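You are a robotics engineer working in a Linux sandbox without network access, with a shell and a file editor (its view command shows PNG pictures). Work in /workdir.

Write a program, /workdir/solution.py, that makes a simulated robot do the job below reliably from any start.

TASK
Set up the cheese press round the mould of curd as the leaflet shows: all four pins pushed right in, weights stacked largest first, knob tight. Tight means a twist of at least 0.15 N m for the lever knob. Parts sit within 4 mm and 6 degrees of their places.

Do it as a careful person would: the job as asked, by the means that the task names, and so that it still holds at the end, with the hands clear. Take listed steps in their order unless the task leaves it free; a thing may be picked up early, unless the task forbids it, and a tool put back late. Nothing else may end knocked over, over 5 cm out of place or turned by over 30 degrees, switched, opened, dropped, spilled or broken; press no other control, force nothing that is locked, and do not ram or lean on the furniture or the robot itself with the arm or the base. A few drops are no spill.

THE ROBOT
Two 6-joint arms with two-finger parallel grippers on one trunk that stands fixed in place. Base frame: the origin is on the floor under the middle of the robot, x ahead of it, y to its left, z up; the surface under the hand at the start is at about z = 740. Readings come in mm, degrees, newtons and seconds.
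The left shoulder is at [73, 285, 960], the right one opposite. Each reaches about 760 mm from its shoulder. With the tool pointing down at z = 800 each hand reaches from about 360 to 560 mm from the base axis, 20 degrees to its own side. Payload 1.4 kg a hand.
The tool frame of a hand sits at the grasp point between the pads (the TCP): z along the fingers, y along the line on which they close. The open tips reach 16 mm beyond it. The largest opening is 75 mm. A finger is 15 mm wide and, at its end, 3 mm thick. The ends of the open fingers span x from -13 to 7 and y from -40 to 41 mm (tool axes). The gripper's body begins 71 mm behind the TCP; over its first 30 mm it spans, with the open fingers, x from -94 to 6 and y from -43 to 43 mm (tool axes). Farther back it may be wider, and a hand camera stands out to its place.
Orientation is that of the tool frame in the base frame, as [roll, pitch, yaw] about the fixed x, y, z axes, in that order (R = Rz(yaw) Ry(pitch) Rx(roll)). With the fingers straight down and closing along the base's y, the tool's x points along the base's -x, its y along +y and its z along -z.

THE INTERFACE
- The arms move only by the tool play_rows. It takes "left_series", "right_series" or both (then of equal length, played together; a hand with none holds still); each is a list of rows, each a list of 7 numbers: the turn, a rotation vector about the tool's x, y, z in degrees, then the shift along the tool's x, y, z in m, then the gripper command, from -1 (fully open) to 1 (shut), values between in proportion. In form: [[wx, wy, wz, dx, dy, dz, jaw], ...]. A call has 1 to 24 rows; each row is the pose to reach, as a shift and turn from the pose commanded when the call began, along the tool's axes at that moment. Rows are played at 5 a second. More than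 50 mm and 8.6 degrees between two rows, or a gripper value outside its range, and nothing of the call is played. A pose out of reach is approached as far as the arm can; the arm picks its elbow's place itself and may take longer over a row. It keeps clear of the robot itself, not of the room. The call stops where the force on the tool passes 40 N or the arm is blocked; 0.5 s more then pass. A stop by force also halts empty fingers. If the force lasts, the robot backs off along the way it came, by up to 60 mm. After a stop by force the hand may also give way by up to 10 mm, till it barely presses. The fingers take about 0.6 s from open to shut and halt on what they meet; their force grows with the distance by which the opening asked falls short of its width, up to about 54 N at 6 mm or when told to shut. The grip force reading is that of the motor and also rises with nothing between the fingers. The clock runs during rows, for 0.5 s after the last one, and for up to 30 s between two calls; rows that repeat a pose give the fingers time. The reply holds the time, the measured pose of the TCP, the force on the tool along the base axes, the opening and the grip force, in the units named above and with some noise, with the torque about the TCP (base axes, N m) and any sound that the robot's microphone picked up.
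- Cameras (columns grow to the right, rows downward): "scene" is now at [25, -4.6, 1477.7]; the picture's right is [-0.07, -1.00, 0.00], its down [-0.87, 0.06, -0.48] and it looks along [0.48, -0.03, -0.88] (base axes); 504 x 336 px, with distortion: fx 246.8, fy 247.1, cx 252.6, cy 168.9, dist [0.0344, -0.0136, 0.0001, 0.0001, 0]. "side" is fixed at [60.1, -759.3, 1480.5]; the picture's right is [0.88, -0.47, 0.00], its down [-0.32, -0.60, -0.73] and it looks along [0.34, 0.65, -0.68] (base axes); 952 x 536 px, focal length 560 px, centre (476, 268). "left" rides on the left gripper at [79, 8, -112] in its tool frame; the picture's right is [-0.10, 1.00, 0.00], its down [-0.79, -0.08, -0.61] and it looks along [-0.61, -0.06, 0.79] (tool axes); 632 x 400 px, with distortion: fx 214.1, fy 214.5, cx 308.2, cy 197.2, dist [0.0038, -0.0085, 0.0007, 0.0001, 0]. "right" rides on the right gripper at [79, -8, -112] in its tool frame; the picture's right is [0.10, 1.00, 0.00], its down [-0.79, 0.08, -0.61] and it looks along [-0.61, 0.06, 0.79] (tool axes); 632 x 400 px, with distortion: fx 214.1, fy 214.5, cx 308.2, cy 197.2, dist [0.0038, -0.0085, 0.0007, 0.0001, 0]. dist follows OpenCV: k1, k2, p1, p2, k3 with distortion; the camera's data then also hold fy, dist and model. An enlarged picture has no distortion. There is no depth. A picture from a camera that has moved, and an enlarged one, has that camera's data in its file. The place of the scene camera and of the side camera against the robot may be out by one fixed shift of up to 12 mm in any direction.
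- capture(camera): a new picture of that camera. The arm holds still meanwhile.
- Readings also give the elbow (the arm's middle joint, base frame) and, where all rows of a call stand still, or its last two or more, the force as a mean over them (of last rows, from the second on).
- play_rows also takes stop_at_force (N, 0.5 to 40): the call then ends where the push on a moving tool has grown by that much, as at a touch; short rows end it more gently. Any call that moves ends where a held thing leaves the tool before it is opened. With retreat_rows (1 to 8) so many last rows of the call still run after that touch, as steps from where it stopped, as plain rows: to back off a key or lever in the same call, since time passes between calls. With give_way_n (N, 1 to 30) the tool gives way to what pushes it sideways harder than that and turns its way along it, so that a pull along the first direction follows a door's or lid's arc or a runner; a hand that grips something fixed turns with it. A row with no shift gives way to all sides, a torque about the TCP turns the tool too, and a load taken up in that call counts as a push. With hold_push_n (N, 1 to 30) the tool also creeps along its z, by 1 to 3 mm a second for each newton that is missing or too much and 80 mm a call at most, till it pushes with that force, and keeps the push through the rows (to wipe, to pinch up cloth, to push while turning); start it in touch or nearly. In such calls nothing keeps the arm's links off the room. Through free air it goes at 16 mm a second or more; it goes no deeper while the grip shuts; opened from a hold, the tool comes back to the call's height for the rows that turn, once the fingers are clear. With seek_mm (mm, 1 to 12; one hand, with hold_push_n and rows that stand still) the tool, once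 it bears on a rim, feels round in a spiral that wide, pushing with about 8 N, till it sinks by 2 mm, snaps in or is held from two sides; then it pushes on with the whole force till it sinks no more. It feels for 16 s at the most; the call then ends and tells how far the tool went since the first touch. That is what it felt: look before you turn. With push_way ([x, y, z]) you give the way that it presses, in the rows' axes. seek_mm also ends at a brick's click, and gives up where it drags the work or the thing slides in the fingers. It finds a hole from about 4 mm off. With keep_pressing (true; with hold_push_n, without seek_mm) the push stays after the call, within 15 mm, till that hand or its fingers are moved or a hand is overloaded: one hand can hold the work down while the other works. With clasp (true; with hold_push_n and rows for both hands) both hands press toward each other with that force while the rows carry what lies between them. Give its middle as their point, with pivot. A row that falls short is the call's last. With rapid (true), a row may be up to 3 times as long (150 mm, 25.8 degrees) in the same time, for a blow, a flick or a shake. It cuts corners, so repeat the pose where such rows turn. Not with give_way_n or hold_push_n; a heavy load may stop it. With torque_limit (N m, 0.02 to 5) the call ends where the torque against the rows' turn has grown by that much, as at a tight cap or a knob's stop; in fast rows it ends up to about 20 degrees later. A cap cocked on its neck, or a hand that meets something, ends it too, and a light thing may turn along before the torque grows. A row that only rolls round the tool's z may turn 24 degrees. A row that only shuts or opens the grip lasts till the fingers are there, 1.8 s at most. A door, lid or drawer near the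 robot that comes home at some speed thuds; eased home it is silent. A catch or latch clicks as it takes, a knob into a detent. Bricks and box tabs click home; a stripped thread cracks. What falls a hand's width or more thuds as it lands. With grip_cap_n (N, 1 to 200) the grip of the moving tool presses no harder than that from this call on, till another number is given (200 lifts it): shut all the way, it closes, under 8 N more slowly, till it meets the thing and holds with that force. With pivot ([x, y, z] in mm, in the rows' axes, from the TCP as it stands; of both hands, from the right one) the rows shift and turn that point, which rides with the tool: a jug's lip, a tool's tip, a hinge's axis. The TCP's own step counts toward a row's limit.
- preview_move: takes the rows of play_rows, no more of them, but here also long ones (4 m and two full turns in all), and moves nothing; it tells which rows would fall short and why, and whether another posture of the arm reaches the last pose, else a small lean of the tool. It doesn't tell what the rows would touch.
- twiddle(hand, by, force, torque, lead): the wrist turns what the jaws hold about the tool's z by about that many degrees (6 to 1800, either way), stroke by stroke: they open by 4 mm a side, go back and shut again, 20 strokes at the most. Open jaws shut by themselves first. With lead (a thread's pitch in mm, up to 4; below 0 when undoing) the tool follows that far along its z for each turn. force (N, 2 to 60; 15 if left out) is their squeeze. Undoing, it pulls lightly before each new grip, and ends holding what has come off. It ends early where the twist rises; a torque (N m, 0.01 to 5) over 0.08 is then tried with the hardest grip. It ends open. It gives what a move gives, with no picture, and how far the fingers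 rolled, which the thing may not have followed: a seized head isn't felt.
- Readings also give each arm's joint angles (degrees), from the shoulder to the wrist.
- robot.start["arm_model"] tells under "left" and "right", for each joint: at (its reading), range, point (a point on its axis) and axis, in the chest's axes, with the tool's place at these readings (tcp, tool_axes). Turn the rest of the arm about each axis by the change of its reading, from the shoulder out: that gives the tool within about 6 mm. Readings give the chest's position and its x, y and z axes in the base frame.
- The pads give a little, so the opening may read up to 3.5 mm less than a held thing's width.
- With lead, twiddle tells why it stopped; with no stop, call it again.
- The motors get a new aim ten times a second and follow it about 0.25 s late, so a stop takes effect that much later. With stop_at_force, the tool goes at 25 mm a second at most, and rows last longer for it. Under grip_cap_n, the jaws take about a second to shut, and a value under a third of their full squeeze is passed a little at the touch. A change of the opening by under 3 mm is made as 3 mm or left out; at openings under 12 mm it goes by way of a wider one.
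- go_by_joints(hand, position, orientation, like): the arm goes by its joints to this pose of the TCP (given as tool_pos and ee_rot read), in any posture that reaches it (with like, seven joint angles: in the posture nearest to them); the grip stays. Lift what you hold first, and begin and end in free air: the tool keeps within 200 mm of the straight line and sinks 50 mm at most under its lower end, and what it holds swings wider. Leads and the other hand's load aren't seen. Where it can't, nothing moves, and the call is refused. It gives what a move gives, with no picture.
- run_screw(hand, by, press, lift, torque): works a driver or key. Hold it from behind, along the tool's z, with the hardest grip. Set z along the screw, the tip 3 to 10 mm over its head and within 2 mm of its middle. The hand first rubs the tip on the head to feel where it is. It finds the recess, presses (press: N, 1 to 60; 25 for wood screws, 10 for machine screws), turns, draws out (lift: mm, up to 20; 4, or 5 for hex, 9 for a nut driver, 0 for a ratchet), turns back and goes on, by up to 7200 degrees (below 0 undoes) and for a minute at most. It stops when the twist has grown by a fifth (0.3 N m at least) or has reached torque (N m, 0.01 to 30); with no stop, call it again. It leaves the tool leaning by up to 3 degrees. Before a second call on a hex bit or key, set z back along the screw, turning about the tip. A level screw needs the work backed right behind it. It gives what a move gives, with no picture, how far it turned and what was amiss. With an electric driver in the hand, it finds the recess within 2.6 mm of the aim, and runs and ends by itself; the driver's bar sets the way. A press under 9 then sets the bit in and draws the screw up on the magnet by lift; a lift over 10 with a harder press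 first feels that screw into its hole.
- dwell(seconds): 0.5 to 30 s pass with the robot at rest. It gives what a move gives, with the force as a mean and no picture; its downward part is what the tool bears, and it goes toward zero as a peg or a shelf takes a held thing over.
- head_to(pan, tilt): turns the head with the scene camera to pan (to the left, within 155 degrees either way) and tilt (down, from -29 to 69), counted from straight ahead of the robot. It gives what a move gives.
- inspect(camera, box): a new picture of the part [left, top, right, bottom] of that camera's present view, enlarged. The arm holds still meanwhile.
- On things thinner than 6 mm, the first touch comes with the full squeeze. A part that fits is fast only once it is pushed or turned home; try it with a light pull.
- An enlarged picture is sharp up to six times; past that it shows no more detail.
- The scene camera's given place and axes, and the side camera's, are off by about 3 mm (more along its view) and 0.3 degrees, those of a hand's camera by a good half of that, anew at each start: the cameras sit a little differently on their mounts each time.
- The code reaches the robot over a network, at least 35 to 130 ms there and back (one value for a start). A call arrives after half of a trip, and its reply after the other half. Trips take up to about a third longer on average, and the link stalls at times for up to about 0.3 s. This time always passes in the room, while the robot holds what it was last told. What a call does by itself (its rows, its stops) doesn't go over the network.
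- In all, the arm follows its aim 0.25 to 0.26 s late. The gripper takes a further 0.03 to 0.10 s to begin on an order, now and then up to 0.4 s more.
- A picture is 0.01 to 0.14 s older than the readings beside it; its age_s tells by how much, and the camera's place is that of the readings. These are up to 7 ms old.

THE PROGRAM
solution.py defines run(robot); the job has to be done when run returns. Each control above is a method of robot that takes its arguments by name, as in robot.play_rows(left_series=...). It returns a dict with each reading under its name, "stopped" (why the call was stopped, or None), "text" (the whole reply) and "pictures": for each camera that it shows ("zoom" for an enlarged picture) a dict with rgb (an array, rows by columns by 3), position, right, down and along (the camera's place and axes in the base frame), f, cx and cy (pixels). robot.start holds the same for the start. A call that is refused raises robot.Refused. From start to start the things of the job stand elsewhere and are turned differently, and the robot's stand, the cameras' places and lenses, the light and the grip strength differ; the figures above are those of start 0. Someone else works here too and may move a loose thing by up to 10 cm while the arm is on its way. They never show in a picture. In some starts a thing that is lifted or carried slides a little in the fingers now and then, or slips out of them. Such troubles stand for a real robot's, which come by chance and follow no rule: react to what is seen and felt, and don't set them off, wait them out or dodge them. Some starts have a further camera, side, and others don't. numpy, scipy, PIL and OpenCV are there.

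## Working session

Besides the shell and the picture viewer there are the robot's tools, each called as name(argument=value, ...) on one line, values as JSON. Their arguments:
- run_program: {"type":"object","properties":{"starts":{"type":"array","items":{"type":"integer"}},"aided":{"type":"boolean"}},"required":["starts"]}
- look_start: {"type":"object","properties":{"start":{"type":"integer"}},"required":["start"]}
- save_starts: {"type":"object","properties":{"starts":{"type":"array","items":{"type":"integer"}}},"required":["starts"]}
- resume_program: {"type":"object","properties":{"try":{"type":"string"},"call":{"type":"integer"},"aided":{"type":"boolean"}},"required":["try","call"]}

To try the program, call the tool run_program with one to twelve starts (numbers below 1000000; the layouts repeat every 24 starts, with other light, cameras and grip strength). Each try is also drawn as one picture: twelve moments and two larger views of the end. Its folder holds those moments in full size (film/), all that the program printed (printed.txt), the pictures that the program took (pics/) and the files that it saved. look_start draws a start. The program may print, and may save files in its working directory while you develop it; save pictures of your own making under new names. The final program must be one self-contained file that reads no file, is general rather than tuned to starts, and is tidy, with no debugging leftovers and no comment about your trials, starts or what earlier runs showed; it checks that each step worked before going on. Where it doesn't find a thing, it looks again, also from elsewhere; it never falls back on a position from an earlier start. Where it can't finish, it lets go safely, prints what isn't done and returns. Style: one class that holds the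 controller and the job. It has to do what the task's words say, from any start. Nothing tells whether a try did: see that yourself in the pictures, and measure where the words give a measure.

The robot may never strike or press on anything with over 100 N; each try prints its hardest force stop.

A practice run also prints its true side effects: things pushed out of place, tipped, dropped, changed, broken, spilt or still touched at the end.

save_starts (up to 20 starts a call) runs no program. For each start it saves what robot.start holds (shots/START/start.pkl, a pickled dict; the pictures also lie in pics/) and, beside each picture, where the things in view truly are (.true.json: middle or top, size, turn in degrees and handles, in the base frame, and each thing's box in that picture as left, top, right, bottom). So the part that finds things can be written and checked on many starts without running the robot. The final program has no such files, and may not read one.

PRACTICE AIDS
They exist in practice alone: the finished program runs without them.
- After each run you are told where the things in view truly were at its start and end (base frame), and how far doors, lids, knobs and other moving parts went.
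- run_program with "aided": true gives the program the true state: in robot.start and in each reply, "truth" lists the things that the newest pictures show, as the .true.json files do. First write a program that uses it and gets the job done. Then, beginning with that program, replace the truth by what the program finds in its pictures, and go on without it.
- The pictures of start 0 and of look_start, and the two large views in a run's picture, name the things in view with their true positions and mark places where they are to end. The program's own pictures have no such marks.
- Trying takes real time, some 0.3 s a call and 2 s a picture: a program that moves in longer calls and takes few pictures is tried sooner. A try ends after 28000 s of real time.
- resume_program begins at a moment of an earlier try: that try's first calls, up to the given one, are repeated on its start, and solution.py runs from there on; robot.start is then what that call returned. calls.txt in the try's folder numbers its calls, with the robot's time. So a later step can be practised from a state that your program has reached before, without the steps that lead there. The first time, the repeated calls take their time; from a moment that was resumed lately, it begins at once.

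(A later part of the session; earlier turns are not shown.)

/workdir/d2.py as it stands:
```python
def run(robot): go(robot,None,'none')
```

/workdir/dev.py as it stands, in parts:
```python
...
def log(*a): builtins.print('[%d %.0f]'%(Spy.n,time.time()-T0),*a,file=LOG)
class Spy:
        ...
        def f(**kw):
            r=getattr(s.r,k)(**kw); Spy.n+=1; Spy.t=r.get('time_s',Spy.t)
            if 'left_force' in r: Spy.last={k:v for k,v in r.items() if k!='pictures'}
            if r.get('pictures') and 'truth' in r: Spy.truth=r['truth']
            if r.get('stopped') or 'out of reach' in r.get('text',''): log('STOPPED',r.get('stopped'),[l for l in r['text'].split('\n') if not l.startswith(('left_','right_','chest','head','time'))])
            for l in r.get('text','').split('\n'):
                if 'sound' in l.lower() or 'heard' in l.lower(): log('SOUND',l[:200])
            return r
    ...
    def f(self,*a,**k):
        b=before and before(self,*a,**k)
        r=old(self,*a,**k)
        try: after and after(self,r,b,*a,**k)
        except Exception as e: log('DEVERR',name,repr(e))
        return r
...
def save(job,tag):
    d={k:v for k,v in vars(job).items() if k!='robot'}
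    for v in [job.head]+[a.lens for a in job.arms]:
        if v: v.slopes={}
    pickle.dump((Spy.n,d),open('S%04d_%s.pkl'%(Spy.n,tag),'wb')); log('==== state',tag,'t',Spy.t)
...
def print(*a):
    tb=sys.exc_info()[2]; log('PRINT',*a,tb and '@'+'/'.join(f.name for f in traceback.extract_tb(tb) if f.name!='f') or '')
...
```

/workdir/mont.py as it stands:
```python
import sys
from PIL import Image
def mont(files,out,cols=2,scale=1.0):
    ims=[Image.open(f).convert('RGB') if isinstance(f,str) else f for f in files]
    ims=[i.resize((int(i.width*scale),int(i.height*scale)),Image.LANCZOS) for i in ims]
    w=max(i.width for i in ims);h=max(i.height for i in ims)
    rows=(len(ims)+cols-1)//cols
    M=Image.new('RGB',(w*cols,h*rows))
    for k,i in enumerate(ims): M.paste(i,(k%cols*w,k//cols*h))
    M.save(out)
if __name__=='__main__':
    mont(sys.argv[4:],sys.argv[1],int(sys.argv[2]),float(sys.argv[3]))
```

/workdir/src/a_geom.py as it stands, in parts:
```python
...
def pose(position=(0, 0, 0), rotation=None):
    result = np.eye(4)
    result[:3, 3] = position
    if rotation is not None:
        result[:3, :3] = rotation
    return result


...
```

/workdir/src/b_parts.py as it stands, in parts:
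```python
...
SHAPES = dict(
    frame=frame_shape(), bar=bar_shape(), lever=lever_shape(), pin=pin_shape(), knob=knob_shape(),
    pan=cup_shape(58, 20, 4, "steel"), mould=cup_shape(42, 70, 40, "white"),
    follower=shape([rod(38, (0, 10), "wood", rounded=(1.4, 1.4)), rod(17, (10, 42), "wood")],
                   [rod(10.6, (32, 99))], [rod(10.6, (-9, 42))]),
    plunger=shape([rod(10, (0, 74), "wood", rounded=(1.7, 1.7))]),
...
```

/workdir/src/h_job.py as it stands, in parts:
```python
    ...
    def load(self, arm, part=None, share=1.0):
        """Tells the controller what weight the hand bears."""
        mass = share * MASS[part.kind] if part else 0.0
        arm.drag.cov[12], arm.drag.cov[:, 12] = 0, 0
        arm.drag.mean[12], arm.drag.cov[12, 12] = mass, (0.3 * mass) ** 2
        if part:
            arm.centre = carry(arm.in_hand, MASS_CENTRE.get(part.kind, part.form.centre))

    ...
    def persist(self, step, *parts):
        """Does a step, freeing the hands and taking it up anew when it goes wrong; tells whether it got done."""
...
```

```bash
cd /workdir; cat > dl.sh <<'E'
#!/bin/bash
for d in runs/$1_*; do echo "## $d"; grep -E "DROP|FOUND|PRINT|LAID|RESULT .* False|Error|STOPPED" $d/log.txt | grep -v "slipped out\|looked for anew" | sed -e 's/array//g' -e 's/  */ /g' -e 's/\[ /[/g' -e 's/ \]/]/g' -e 's/; the commanded pose.*//' -e 's/@persist.persist\?//' -e 's/\.0\([],]\)/\1/g' -e 's/^\[\([0-9]*\) [0-9]*\]/\1/' -e 's/PRINT Mishap://' | cut -c1-${W:-150}; done
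E
chmod +x dl.sh; ./dl.sh 040 | head -150
```

```text
## runs/040_start0
16 DROP pan h 74 tilt -31 base 0 [518.5 238.9 828.1]
28 FOUND pan [532.7 225. 740.] [0. 0. 1.] TRUE [([538, 228, 750], 0)]
30 FOUND pan [531.9 227.1 740.] [0. 0. 1.] TRUE [([538, 228, 750], 0)]
49 LAID pan 0.74 [([516, 270, 750], 0)]
59 DROP lever h 50 tilt -39 base 0 [543.4 407.4 830.8]
70 FOUND lever [538.7 466.5 756.] [-0.4 0.9 0.] TRUE [([526, 507, 756], 90)]
72 FOUND lever [579.6 487.8 756.] [-0.4 0.9 0.] TRUE [([526, 507, 756], 90)]
98 FOUND lever [562.8 463.5 740.] [0. 0. 1.] TRUE [([567, 466, 781], 0)]
115 LAID lever 0.78 [([545, 418, 781], 0)]
125 DROP pin0 h 218 tilt -22 base 1 [438. -150. 1005.1]
136 FOUND pin0 [816.5 584.8 746.6] [0. 0.1 1.] TRUE [([282, -324, 749], 90), ([283, -367, 749], 90), ([285, -408, 749], 90), ([479, -140, 776], 86)]
136  no plan. @persist/step
136  no plan. @persist/step
136  no plan. @persist/step
136 RESULT pin0 False
146 DROP plunger h 110 tilt -43 base 0 [590.9 173.7 899.9]
157 FOUND plunger [395.9 223.5 750.] [1. -0.3 0.] TRUE [([436, 216, 750], 90)]
159 FOUND plunger [395.2 226. 750.] [1. -0.3 0.] TRUE [([436, 216, 750], 90)]
179 FOUND plunger [382.4 603.5 750.] [0.5 -0.9 0.] TRUE [([409, 566, 750], 90)]
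196 FOUND plunger [240.9 331.6 740.] [0. 0. 1.] TRUE [([247, 331, 777], 180)]
213 LAID plunger 0.87 [([394, 243, 777], 180)]
225 DROP black h 49 tilt -29 base 0 [485.9 -267.4 799.]
236 FOUND black [486.2 -265.6 740.] [0. 0. 1.] TRUE [([493, -265, 746], 0)]
238 FOUND black [487.3 -266.3 740.] [0. 0. 1.] TRUE [([493, -265, 746], 0)]
256 LAID black 0.83 [([488, -447, 746], 0)]
265 DROP green h 161 tilt -6 base 0 [513.8 -270.7 911.7]
276 FOUND green [514. -272.2 740.] [0. 0. 1.] TRUE [([521, -271, 746], 0)]
292 LAID green 0.91 [([515, -269, 746], 0)]
## runs/040_start11
13 FOUND plunger [414.7 335. 750.] [0.8 0.7 0.] TRUE [([435, 353, 777], 0)]
24 DROP knob h 169 tilt -32 base 0 [397.7 -122.8 931.4]
39 FOUND knob [279.6 282.2 751.9] [1. 0.1 0.2] TRUE [([213, -139, 754], 180)]
39  the knob can't be stood up. @persist/step/set_upright
41  the knob can't be stood up. @persist/step/set_upright
43  the knob can't be stood up. @persist/step/set_upright
43 RESULT knob False
53 DROP mould h 85 tilt 43 base 0 [450.2 509.5 862.6]
65 FOUND mould [451.5 507.8 740.] [0. 0. 1.] TRUE [([456, 512, 775], 0)]
69 FOUND mould [458.1 568.1 740.] [0. 0. 1.] TRUE [([464, 571, 775], 0)]
87 LAID mould 0.73 [([456, 514, 775], 0)]
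99 DROP bar h 42 tilt 7 base 0 [576.4 -329.7 796.6]
110 FOUND bar [577. -322.8 740.] [0. 0. 1.] TRUE [([581, -321, 749], 0)]
112 FOUND bar [577.4 -324.5 740.] [0. 0. 1.] TRUE [([581, -321, 749], 0)]
131 LAID bar 0.92 [([516, -324, 749], 0)]
140 DROP pin0 h 74 tilt 20 base 1 [443.5 9. 846.1]
152 FOUND pin0 [808.6 792.7 746.6] [0. 0.1 1.] TRUE [([266, -124, 749], 90), ([276, -164, 749], 90), ([287, -204, 749], 90), ([450, 9, 776], 86)]
152  no plan. @persist/step
152  no plan. @persist/step
152  no plan. @persist/step
152 RESULT pin0 False
164 DROP lever h 67 tilt 21 base 0 [537.3 592.3 851.7]
175 FOUND lever [535.6 592.1 756.] [-0.4 -0.9 0.] TRUE [([527, 558, 756], 90)]
177 FOUND lever [532.4 597.1 756.] [-0.3 -0.9 0.] TRUE [([527, 558, 756], 90)]
206 FOUND lever [597.1 629.9 740.] [0. 0. 1.] TRUE [([603, 634, 781], 0)]
206  no plan. @persist/step
206  no plan. @persist/step
206 RESULT lever False
206  the plunger can't be stood up. @persist/step/set_upright
206  the plunger can't be stood up. @persist/step/set_upright
206  the plunger can't be stood up. @persist/step/set_upright
206  the plunger can't be stood up. @persist/step/set_upright
206 RESULT plunger False
## runs/040_start12
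18 DROP lever h 101 tilt -5 base 0 [568.3 388.6 883.3]
29 FOUND lever [574.6 390.2 740.] [0. 0. 1.] TRUE [([580, 382, 781], 0)]
29  no plan. @persist/step
31 FOUND lever [607.7 371.8 740.] [0. 0. 1.] TRUE [([580, 382, 781], 0)]
44 FOUND lever [574.6 390.2 740.] [0. 0. 1.] TRUE [([580, 382, 781], 0)]
44 RESULT lever False
53 DROP knob h 47 tilt -12 base 0 [453. -451.4 801.5]
82  the knob is nowhere to be seen. @persist/find
110  the knob is nowhere to be seen. @persist/find
138  the knob is nowhere to be seen. @persist/find
138 RESULT knob False
149 DROP pin3 h 144 tilt -4 base 0 [448.2 -450. 893.5]
163 FOUND pin3 [468.1 -433.3 746.6] [-0. -0.1 1.] TRUE [([468, -429, 746], 86), ([246, -387, 749], 90), ([247, -428, 749], 90), ([248, -470, 749], 90)
181 FOUND pin3 [674.2 -764.1 746.6] [0.1 -0.1 1.] TRUE [([468, -429, 746], 86), ([246, -387, 749], 90), ([247, -428, 749], 90), ([248, -470, 749], 90)
183  no plan. @persist/step
185  no plan. @persist/step
185 RESULT pin3 False
196 DROP pin0 h 176 tilt -37 base 1 [534.1 -213.6 975.2]
210 FOUND pin0 [469.1 -436.3 746.6] [-0. -0.1 1.] TRUE [([468, -429, 746], 86), ([247, -384, 749], 90), ([247, -426, 749], 90), ([627, -112, 746], 86)
226 FOUND pin0 [467.2 -434.5 746.6] [-0. -0.1 1.] TRUE [([468, -429, 746], 86), ([247, -384, 749], 90), ([247, -426, 749], 90), ([627, -112, 746], 86)
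237  the pin did not come between the pads. @persist/step/take/grip
248  the pin did not come between the pads. @persist/step/take/grip
248 RESULT pin0 False
260 DROP mould h 217 tilt 3 base 0 [448.9 208.6 991.6]
272 FOUND mould [450.5 212.5 740.] [0. 0. 1.] TRUE [([455, 204, 775], 0)]
274 FOUND mould [450.1 213.5 740.] [0. 0. 1.] TRUE [([455, 204, 775], 0)]
292 LAID mould 0.62 [([455, 172, 775], 0)]
304 DROP red h 192 tilt -34 base 0 [485.7 -512.3 946.7]
315 FOUND red [488.3 -513. 740.] [0. 0. 1.] TRUE [([489, -523, 746], 0)]
317 FOUND red [489.2 -516.1 740.] [0. 0. 1.] TRUE [([489, -523, 746], 0)]
335 LAID red 0.96 [([510, -516, 746], 0)]
## runs/040_start13
18 DROP bar h 76 tilt 35 base 0 [518.5 452.1 829.3]
29 FOUND bar [527.6 451.9 740.] [0. 0. 1.] TRUE [([533, 455, 749], 0)]
31 FOUND bar [528.2 450.9 740.] [0. 0. 1.] TRUE [([533, 455, 749], 0)]
52 LAID bar 0.76 [([516, 454, 749], 0)]
62 DROP plunger h 139 tilt -12 base 1 [504.6 -142.1 943.6]
62  the left arm can't reach. @persist/step/slide/drive
70 FOUND plunger [509. 38.2 770.] [0. 0. 1.] TRUE [([514, -145, 807], 0)]
76 FOUND plunger [487.8 89.6 770.] [0. 0. 1.] TRUE [([514, -145, 807], 0)]
91  the plunger did not come between the pads. @persist/step/take/grip
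91 RESULT plunger False
103 DROP follower h 171 tilt 12 base 0 [329.3 33.7 931.1]
115 FOUND follower [325.9 50.7 740.] [0. 0. 1.] TRUE [([332, 53, 761], 0)]
132 LAID follower 0.85 [([336, 64, 761], 0)]
141 DROP black h 116 tilt -18 base 1 [534.2 -151.3 892.9]
153 FOUND black [538.3 -150.3 770.] [0. 0. 1.] TRUE [([545, -149, 776], 180)]
156 FOUND black [540. -151.1 770.] [0. 0. 1.] TRUE [([545, -149, 776], 180)]
175 LAID black 0.91 []
184 DROP pin3 h 191 tilt 13 base 1 [473.5 -155.1 959.7]
194 FOUND pin3 [228.4 69.3 746.6] [0. 0.1 1.] TRUE []
207 FOUND pin3 [228.4 26. 746.6] [0. -0.1 1.] TRUE []
216  the pin did not come between the pads. @persist/step/take/grip
233 FOUND pin3 [228.2 26.3 746.6] [0. -0.1 1.] TRUE []
233 RESULT pin3 False
243 DROP lever h 65 tilt 11 base 0 [361.2 -180.8 849.1]
255 FOUND lever [322.3 -201.7 756.] [-0.9 -0.4 0.] TRUE []
257 FOUND lever [339.5 -244.7 756.] [-0.9 -0.4 0.] TRUE []
267 STOPPED stopped in row 7 (right hand): the held thing left the tool
276 FOUND lever [334.9 -206.1 756.] [-0.9 -0.4 0.] TRUE []
278 FOUND lever [351.2 -247.4 756.] [-0.9 -0.4 0.] TRUE []
278 RESULT lever False
## runs/040_start2
16 DROP mould h 218 tilt -20 base 0 [419.9 180.7 992.8]
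28 FOUND mould [531.7 25.6 812.] [-0.1 -1. 0.] TRUE [([456, 77, 785], 15)]
28  the mould can't be stood up. @persist/step/set_upright
28  the mould can't be stood up. @persist/step/set_upright
28  the mould can't be stood up. @persist/step/set_upright
28 RESULT mould False
37 DROP plunger h 107 tilt -33 base 0 [468.2 299.9 891.7]
48 FOUND plunger [425.9 308.2 750.] [-1. -0.1 0.] TRUE [([399, 303, 750], 90)]
50 FOUND plunger [425.7 309.5 750.] [-1. -0.1 0.] TRUE [([399, 303, 750], 90)]
72 FOUND plunger [331. 569.8 740.] [0. 0. 1.] TRUE [([341, 567, 777], 0)]
88 LAID plunger 0.80 [([460, 297, 777], 0)]
97 DROP lever h 218 tilt -19 base 0 [510. 201. 999.6]
108 FOUND lever [507.9 272.3 756.] [-0.4 0.9 0.] TRUE [([502, 309, 758], 90)]
110 FOUND lever [560.5 294.6 756.] [-0.4 0.9 0.] TRUE [([502, 309, 758], 90)]
122  the lever did not come between the pads. @persist/step/set_upright/take/grip
144 FOUND lever [646.8 486.3 756.] [0.5 0.9 0.] TRUE [([637, 545, 756], 90)]
144  the lever can't be stood up. @persist/step/set_upright
144 RESULT lever False
155 DROP pin0 h 70 tilt 15 base 1 [483.6 -119.3 841.6]
166 FOUND pin0 [450.7 112.5 746.6] [0.1 0. 1.] TRUE [([321, -315, 749], 90), ([313, -356, 749], 90), ([305, -397, 749], 90), ([492, -121, 776], 86)]
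177 FOUND pin0 [873.7 596.9 746.6] [-0.1 -0. 1.] TRUE [([321, -315, 749], 90), ([313, -356, 749], 90), ([305, -397, 749], 90), ([492, -121, 776], 86)]
177  no plan. @persist/step
177  no plan. @persist/step
```

```bash
cd /workdir; W=125 ./dl.sh 040 | tail -n +151 | grep -v "LAID\|no plan" | cut -c1-125 | awk '!s[$2 $3 $4 $5 $6 $7]++' ; ls runs/040*/W*.pkl | wc -l; du -sh runs; df -h /workdir | tail -1
```

```text
177 RESULT pin0 False
186 DROP pin3 h 58 tilt -37 base 0 [540.4 -449.8 827.3]
197 FOUND pin3 [459.4 80. 746.6] [0.1 0. 1.] TRUE [([614, -486, 746], 86), ([313, -356, 749], 90), ([305, -397, 749], 90), ([
208 FOUND pin3 [443.1 35.2 746.6] [0.1 0. 1.] TRUE [([614, -486, 746], 86), ([313, -356, 749], 90), ([305, -397, 749], 90), (
208 RESULT pin3 False
217 DROP knob h 61 tilt -10 base 0 [574.2 -420.9 821.6]
236 FOUND knob [640.2 -428.6 751.9] [-0.8 0.6 0.2] TRUE [([638, -421, 754], 180)]
249 FOUND knob [624.4 -415.4 740.] [0. 0. 1.] TRUE [([638, -421, 754], 180)]
273 FOUND knob [638.5 -428.6 751.9] [-0.8 0.5 0.2] TRUE [([638, -421, 754], 180)]
296 FOUND knob [618.8 -417.2 740.] [0. 0. 1.] TRUE [([638, -421, 754], 180)]
296 RESULT knob False
## runs/040_start4
17 DROP pin0 h 114 tilt -5 base 1 [578.7 -228. 896.9]
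28 FOUND pin0 [235.7 81.3 746.6] [0. -0.1 1.] TRUE [([373, -304, 749], 90), ([372, -347, 749], 90), ([372, -389, 749], 90), (
31 FOUND pin0 [824.1 563.1 746.6] [-0.1 -0. 1.] TRUE [([373, -304, 749], 90), ([372, -347, 749], 90), ([372, -389, 749], 90),
48 DROP follower h 66 tilt -29 base 1 [515.8 298.7 835.]
59 FOUND follower [542. 298.9 740.] [0. 0. 1.] TRUE [([539, 300, 761], 0)]
61 FOUND follower [540.3 300.8 740.] [0. 0. 1.] TRUE [([539, 300, 761], 0)]
90 DROP lever h 132 tilt 10 base 0 [420.7 -535.4 912.7]
101 FOUND lever [372.7 -617.2 756.] [0.4 0.9 0.] TRUE [([368, -637, 756], 90)]
103 FOUND lever [415.5 -613.7 756.] [-0.4 -0.9 0.] TRUE [([368, -637, 756], 90)]
128 FOUND lever [568.1 -639.2 740.] [0. 0. 1.] TRUE [([570, -638, 781], 0)]
128 RESULT lever False
137 DROP pan h 139 tilt -30 base 0 [549.5 210.4 895.5]
149 FOUND pan [547.8 209.3 740.] [0. 0. 1.] TRUE [([546, 211, 750], 0)]
178 DROP bar h 50 tilt 13 base 0 [388.9 -569.5 798.3]
189 FOUND bar [394. -567.5 740.] [0. 0. 1.] TRUE [([395, -567, 749], 0)]
191 FOUND bar [394.5 -567.7 740.] [0. 0. 1.] TRUE [([395, -567, 749], 0)]
219 DROP red h 91 tilt 21 base 0 [535.4 -570.1 835.9]
230 FOUND red [527.6 -567. 740.] [0. 0. 1.] TRUE [([529, -566, 746], 0)]
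232 FOUND red [528. -568. 740.] [0. 0. 1.] TRUE [([529, -566, 746], 0)]
## runs/040_start5
16 DROP black h 188 tilt -18 base 1 [483.1 -152.6 973.1]
27 FOUND black [482.6 -150.8 770.] [0. 0. 1.] TRUE [([494, -150, 776], 0)]
30 FOUND black [483. -151.3 770.] [0. 0. 1.] TRUE [([494, -150, 776], 0)]
39 STOPPED stopped in row 6 (right hand): the held thing left the tool
49 FOUND black [492.1 -148.7 770.] [0. 0. 1.] TRUE [([503, -148, 776], 0)]
52 FOUND black [492.6 -149.3 770.] [0. 0. 1.] TRUE [([503, -148, 776], 0)]
52 RESULT black False
63 DROP knob h 173 tilt 1 base 0 [510.1 -328.7 928.2]
74 FOUND knob [507.8 -327.3 740.] [0. 0. 1.] TRUE [([520, -326, 754], 0)]
76 FOUND knob [508.8 -328.7 740.] [0. 0. 1.] TRUE [([520, -326, 754], 0)]
106 DROP mould h 162 tilt -23 base 0 [362. 181.8 938.7]
119 FOUND mould [366.6 183.7 740.] [0. 0. 1.] TRUE [([377, 185, 775], 0)]
121 FOUND mould [366.1 184.4 740.] [0. 0. 1.] TRUE [([377, 185, 775], 0)]
151 DROP pin3 h 175 tilt -27 base 0 [571.1 -387.6 943.]
165 FOUND pin3 [615.6 -691.9 746.6] [0.1 -0. 1.] TRUE [([611, -370, 775], 180), ([369, -277, 749], 90), ([365, -318, 749], 90
179 FOUND pin3 [691.3 -692.3 746.6] [0.1 -0. 1.] TRUE [([611, -370, 775], 180), ([369, -277, 749], 90), ([365, -318, 749], 90
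196 DROP lever h 113 tilt -8 base 0 [362.1 444.3 887.3]
207 FOUND lever [330.3 455.5 756.] [-0.9 0.5 0.] TRUE [([305, 477, 755], 90)]
209 FOUND lever [354.6 501.3 756.] [-0.9 0.5 0.] TRUE [([305, 477, 755], 90)]
236 FOUND lever [552. 561.6 756.] [-0.6 -0.8 0.] TRUE [([559, 561, 781], 0)]
240 FOUND lever [563.3 551.7 740.] [0. 0. 1.] TRUE [([559, 561, 781], 0)]
271 DROP red h 211 tilt 6 base 1 [518.7 -133.8 990.5]
282 FOUND red [529.5 -124.5 769.8] [0.2 0.2 1.] TRUE [([537, -121, 783], 18)]
282 RESULT red False
## runs/040_start7
12 FOUND black [383.3 30.7 731.9] [0. -0.1 1.] TRUE [([395, 27, 746], 0)]
24 FOUND knob [826.8 733.3 751.7] [0. 0.1 1.] TRUE [([483, -205, 754], 0)]
41 DROP pan h 46 tilt 15 base 0 [564.3 509. 795.3]
54 FOUND pan [555.5 497.7 740.] [0. 0. 1.] TRUE [([555, 494, 750], 0)]
57 FOUND pan [556.1 501.5 740.] [0. 0. 1.] TRUE [([555, 494, 750], 0)]
85 DROP bar h 42 tilt 6 base 0 [329.9 269.2 789.5]
96 FOUND bar [334.5 265. 740.] [0. 0. 1.] TRUE [([333, 260, 749], 0)]
99 FOUND bar [334.9 265.9 740.] [0. 0. 1.] TRUE [([333, 260, 749], 0)]
109 STOPPED stopped in row 6 (left hand): the held thing left the tool
119 FOUND bar [340.2 264.7 740.] [0. 0. 1.] TRUE [([339, 260, 749], 0)]
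122 FOUND bar [437.7 192.1 740.] [0. 0. 1.] TRUE [([339, 260, 749], 0)]
122 RESULT bar False
134 DROP yellow h 41 tilt 6 base 0 [478.1 -90.9 783.9]
145 FOUND yellow [487.6 -87.9 740.] [0. 0. 1.] TRUE [([485, -92, 746], 0)]
148 FOUND yellow [483.8 -90.2 740.] [0. 0. 1.] TRUE [([485, -92, 746], 0)]
177 FOUND mould [359.1 511.9 740.] [0. 0. 1.] TRUE [([358, 507, 775], 0)]
187 DROP mould h 125 tilt 5 base 0 [328.2 184.2 897.5]
202 FOUND mould [430.2 161.6 811.4] [0. -1. 0.2] TRUE [([279, 182, 785], 16)]
202  the mould can't be stood up. @persist/step/set_upright
204 RESULT mould False
## runs/040_start8
16 DROP knob h 119 tilt 12 base 0 [536.8 -299.9 872.1]
39 FOUND knob [333.3 -259.7 751.9] [-0.9 0.4 0.2] TRUE [([321, -243, 754], 69)]
60 FOUND knob [333.7 -258.7 751.9] [-0.9 0.4 0.2] TRUE [([321, -243, 754], 69)]
81 FOUND knob [866.2 732.6 751.9] [-0.5 -0.8 0.2] TRUE [([321, -243, 754], 69)]
83  the knob can't be stood up. @persist/step/set_upright
94 DROP follower h 42 tilt -29 base 0 [334.6 638. 809.2]
105 FOUND follower [349.5 649.5 740.] [0. 0. 1.] TRUE [([351, 657, 761], 0)]
107 FOUND follower [349.9 650.7 740.] [0. 0. 1.] TRUE [([351, 657, 761], 0)]
136 DROP red h 82 tilt -13 base 0 [573.7 -238.3 833.4]
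147 FOUND red [576.7 -238.3 740.] [0. 0. 1.] TRUE [([578, -231, 746], 0)]
149 FOUND red [576.5 -240.1 740.] [0. 0. 1.] TRUE [([578, -231, 746], 0)]
178 DROP plunger h 178 tilt -29 base 0 [555.3 394.1 964.9]
189 FOUND plunger [433.9 350. 749.2] [-0.5 -0.8 0.2] TRUE [([415, 327, 758], 104)]
189  the plunger can't be stood up. @persist/step/set_upright
189 RESULT plunger False
201 DROP green h 219 tilt -38 base 0 [486.9 -145.2 980.7]
212 FOUND green [501.3 -137. 740.] [0. 0. 1.] TRUE [([502, -130, 746], 0)]
214 FOUND green [501.1 -137.9 740.] [0. 0. 1.] TRUE [([502, -130, 746], 0)]
243 DROP mould h 85 tilt -30 base 0 [480.8 481.2 862.4]
255 FOUND mould [485.3 470. 740.] [0. 0. 1.] TRUE [([487, 478, 775], 0)]
257 FOUND mould [485.6 471.9 740.] [0. 0. 1.] TRUE [([487, 478, 775], 0)]
## runs/040_start9
15 FOUND mould [457.5 32.8 827.1] [-0.8 0.1 -0.6] TRUE [([301, 206, 775], 0)]
25 DROP black h 188 tilt -19 base 0 [422.4 -266.3 936.1]
37 FOUND black [422.5 -266.3 740.] [0. 0. 1.] TRUE [([427, -271, 746], 0)]
39 FOUND black [423. -267.1 740.] [0. 0. 1.] TRUE [([427, -271, 746], 0)]
67 DROP plunger h 40 tilt 7 base 1 [388.8 390. 818.7]
78 FOUND plunger [465.1 100.2 770.] [0. 0. 1.] TRUE [([335, 373, 750], 90)]
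89 FOUND plunger [470.6 101.4 770.] [0. 0. 1.] TRUE [([335, 373, 750], 90)]
100 FOUND plunger [467.5 100.6 770.] [0. 0. 1.] TRUE [([335, 373, 750], 90)]
111 FOUND plunger [467.5 100.8 770.] [0. 0. 1.] TRUE [([335, 373, 750], 90)]
120 DROP red h 171 tilt -6 base 1 [456.2 -162.5 948.6]
131 FOUND red [454.7 -158.1 770.] [0. 0. 1.] TRUE [([459, -163, 776], 0)]
134 FOUND red [456. -155.4 767.4] [-0. -0. 1.] TRUE [([459, -163, 776], 0)]
153 DROP bar h 161 tilt -43 base 0 [518.5 -506.1 910.4]
164 FOUND bar [566.9 -492.1 740.] [0. 0. 1.] TRUE [([572, -497, 749], 180)]
166 FOUND bar [568.3 -492. 740.] [0. 0. 1.] TRUE [([572, -497, 749], 180)]
196 DROP lever h 207 tilt -32 base 0 [320.5 -31.7 985.3]
208 FOUND lever [329.8 -47.7 756.] [-1. 0. 0.] TRUE []
211 FOUND lever [310.5 -22.8 756.] [1. -0. 0.] TRUE []
239 FOUND lever [570.8 -678. 740.] [0. 0. 1.] TRUE []
215
5.8G	runs
/dev/vda        252G  9.4G   72G  12% /
```

```bash
cd /workdir; grep -h "WORLD" runs/040_start{7,9,11}/log.txt | cut -c1-420; grep -h -B4 -m1 "FOUND" runs/040_start{7,9,11}/log.txt | cut -c1-200; cat > wb.py <<'E'
from lib import *
def loadw(f):
    d=pickle.load(open(f,'rb'))
    for v in d['views']: v.rgb=v.rgb.astype(np.float32)
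    for t in d['known']:
        if t.form is None: t.form=SHAPES[t.kind]
    return Record(**d)
def W(s,n): return loadw(sorted(glob.glob('runs/040_start%d/W*.pkl'%s),key=lambda f:abs(int(f[-8:-4])-n))[0])
E
python - <<'E'
from wb import *
d=W(0,136); ims=[Image.fromarray(v.rgb.astype(np.uint8)) for v in d.views]
print([i.size for i in ims])
d2=W(12,60); ims+= [Image.fromarray(d2.views[1].rgb.astype(np.uint8))]
im=Image.new('RGB',(3*640,2*430))
for k,i in enumerate(ims): im.paste(i.resize((640,426)),(k%3*640,k//3*430))
im.save('v/a.png')
E
```

```text
[7 58] WORLD frame(487,241,-89) lever(238,278,-93) bar(355,225,92) pan(619,495,-0) mould(297,-75,-0) follower(446,638,-0) black(397,31,-0) red(553,-137,-0) green(504,34,-0) yellow(468,-136,-0) plunger(373,428,-0) knob(575,-212,21) pin(315,-122,8) pin(309,-81,8) pin(304,-39,8) pin(298,2,8) robot(36,0,0) leaflet(718,190,-15) rack(313,-59,8) stranger(394,560,0)
[7 61] WORLD frame(488,-35,-96) lever(247,-35,-91) bar(346,-21,85) pan(516,288,0) follower(475,441,-0) black(434,-256,0) red(517,-374,0) green(538,-294,0) yellow(387,-435,0) plunger(216,324,-0) knob(589,-504,32) pin(252,-441,1) pin(252,-400,1) pin(251,-358,1) pin(251,-317,1) robot(36,0,0) leaflet(700,-107,7) rack(258,-379,1) stranger(313,226,0) stranger(770,150,0)
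[7 67] WORLD frame(470,133,-93) lever(240,266,-87) bar(332,184,94) pan(528,379,0) mould(342,388,0) follower(330,556,0) black(332,-9,0) red(662,-181,0) green(571,-95,0) yellow(481,-235,0) knob(584,-308,35) pin(295,-248,15) pin(284,-208,15) pin(273,-168,15) pin(262,-128,15) robot(36,0,0) leaflet(711,150,-1) rack(285,-186,15)
[10 78] look r hand [-7.9 -6.1 -8.7] [-2.   0.4  4.1] focus [1.  4.9 0. ] [ 0.   0.  -0.2] fram:415/0.19 blac:107/0.08
[12 81] look r hand [ 0.4 -0.6  0. ] [-0.  -0.  -0.1] focus [-2.3  4.2  0. ] [0. 0. 0.] fram:0/0.00 blac:420/0.04
[12 81] FIND black [395.9  40.2 740. ]
[12 87]   searched black 1 1.05 (array([383.3,  30.3, 737.9]), 3) True
[12 87] FOUND black [383.3  30.7 731.9] [ 0.  -0.1  1. ] TRUE [([395.0, 27.0, 746.0], 0)]
--
[13 100]   searched mould 5 0.75 (array([475.1, -41.6, 812. ]), 90) True
[14 108] travel left [ 300.  150. 1000.] miss [-0.1  1.1  4.3] m 0.00
[15 111] look l hand [-4.5  0.3  2.4] [-0.8 -1.6  0.2] fram:520/0.73
[15 120]   searched mould 1 0.89 (array([428.5,  35.6, 807.7]), 124) True
[15 120] FOUND mould [457.5  32.8 827.1] [-0.8  0.1 -0.6] TRUE [([301.0, 206.0, 775.0], 0)]
--
[2 9] travel right [  60. -560.  980.] miss [-0.1  0.3  0.3] m 0.00
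[7 67] WORLD frame(470,133,-93) lever(240,266,-87) bar(332,184,94) pan(528,379,0) mould(342,388,0) follower(330,556,0) black(332,-9,0) red(662,-181,0) green(571,-95,0) yellow(481,-235,0) knob(584,-308
[7 67] FIND plunger False
[13 91]   searched plunger 5 1.12 (array([442.6, 359.3, 750. ]), 90) True
[13 91] FOUND plunger [414.7 335.  750. ] [0.8 0.7 0. ] TRUE [([435.0, 353.0, 777.0], 0)]
[(504, 336), (504, 332), (504, 332), (504, 332), (504, 332)]
```

View /workdir/v/a.png

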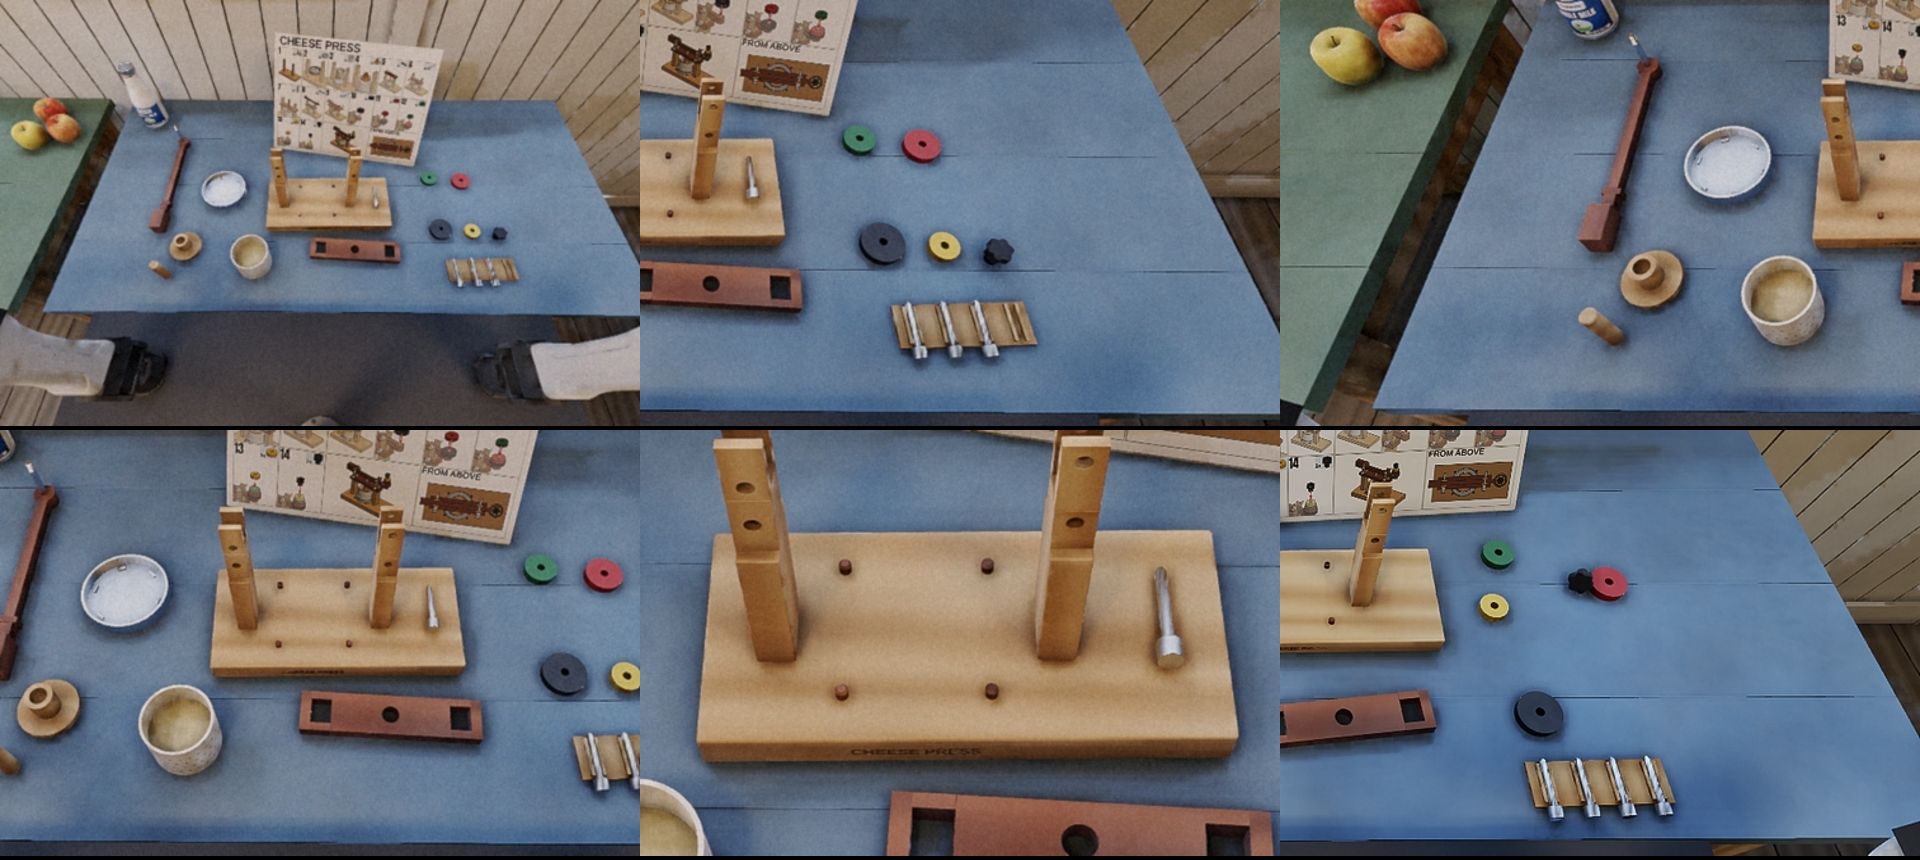

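```bash
cd /workdir && ls && wc -l src/*.py && cat build.py mk.sh
```

```text
D.pkl
S.pkl
S2.pkl
all.sh
an1.py
ba.py
build.py
bv.py
d1.py
d2.py
d3.py
d4.py
d5.py
d6.py
d7.py
d8.py
dev.py
dims.py
dl.sh
e.py
fake.py
jl.py
kin.py
leaf.pkl
lg.sh
lib.py
meas.py
mem.txt
mk.sh
mont.py
o1.txt
o2.txt
ov.sh
pics
res.pkl
runs
shots
show.py
solution.py
src
start0
sub.py
t1.py
t10.py
t11.py
t12.py
t13.py
t14.py
t15.py
t16.py
t17.py
t18.py
t19.py
t2.py
t20.py
t21.py
t22.py
t23.py
t24.py
t25.py
t26.py
t27.py
t28.py
t29.py
t3.py
t30.py
t31.py
t32.py
t33.py
t4.py
t5.py
t6.py
t7.py
t8.py
t9.py
truths.txt
v
wb.py
   235 src/a_geom.py
    90 src/b_parts.py
   204 src/c_vision.py
   117 src/d_arm.py
   432 src/e_plan.py
   177 src/f_search.py
   316 src/g_control.py
   469 src/h_job.py
  2040 total
import sys,glob
parts=[open(f).read() for f in sorted(glob.glob('/workdir/src/*.py'))]
src=''.join(parts)
for f in sys.argv[1:]: src+='\n\n'+open(f).read()
open('/workdir/solution.py','w').write(src); compile(src,'solution.py','exec'); print(src.count('\n'),'lines')
#!/bin/bash
# usage: mk.sh [state.pkl|-] [stop]
s=${1:--}; [ "$s" = "-" ] && s=None || s="'/workdir/$s'"
echo "def run(robot): go(robot,$s,'$2')" > /workdir/d2.py
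cd /workdir && python build.py dev.py d2.py
```

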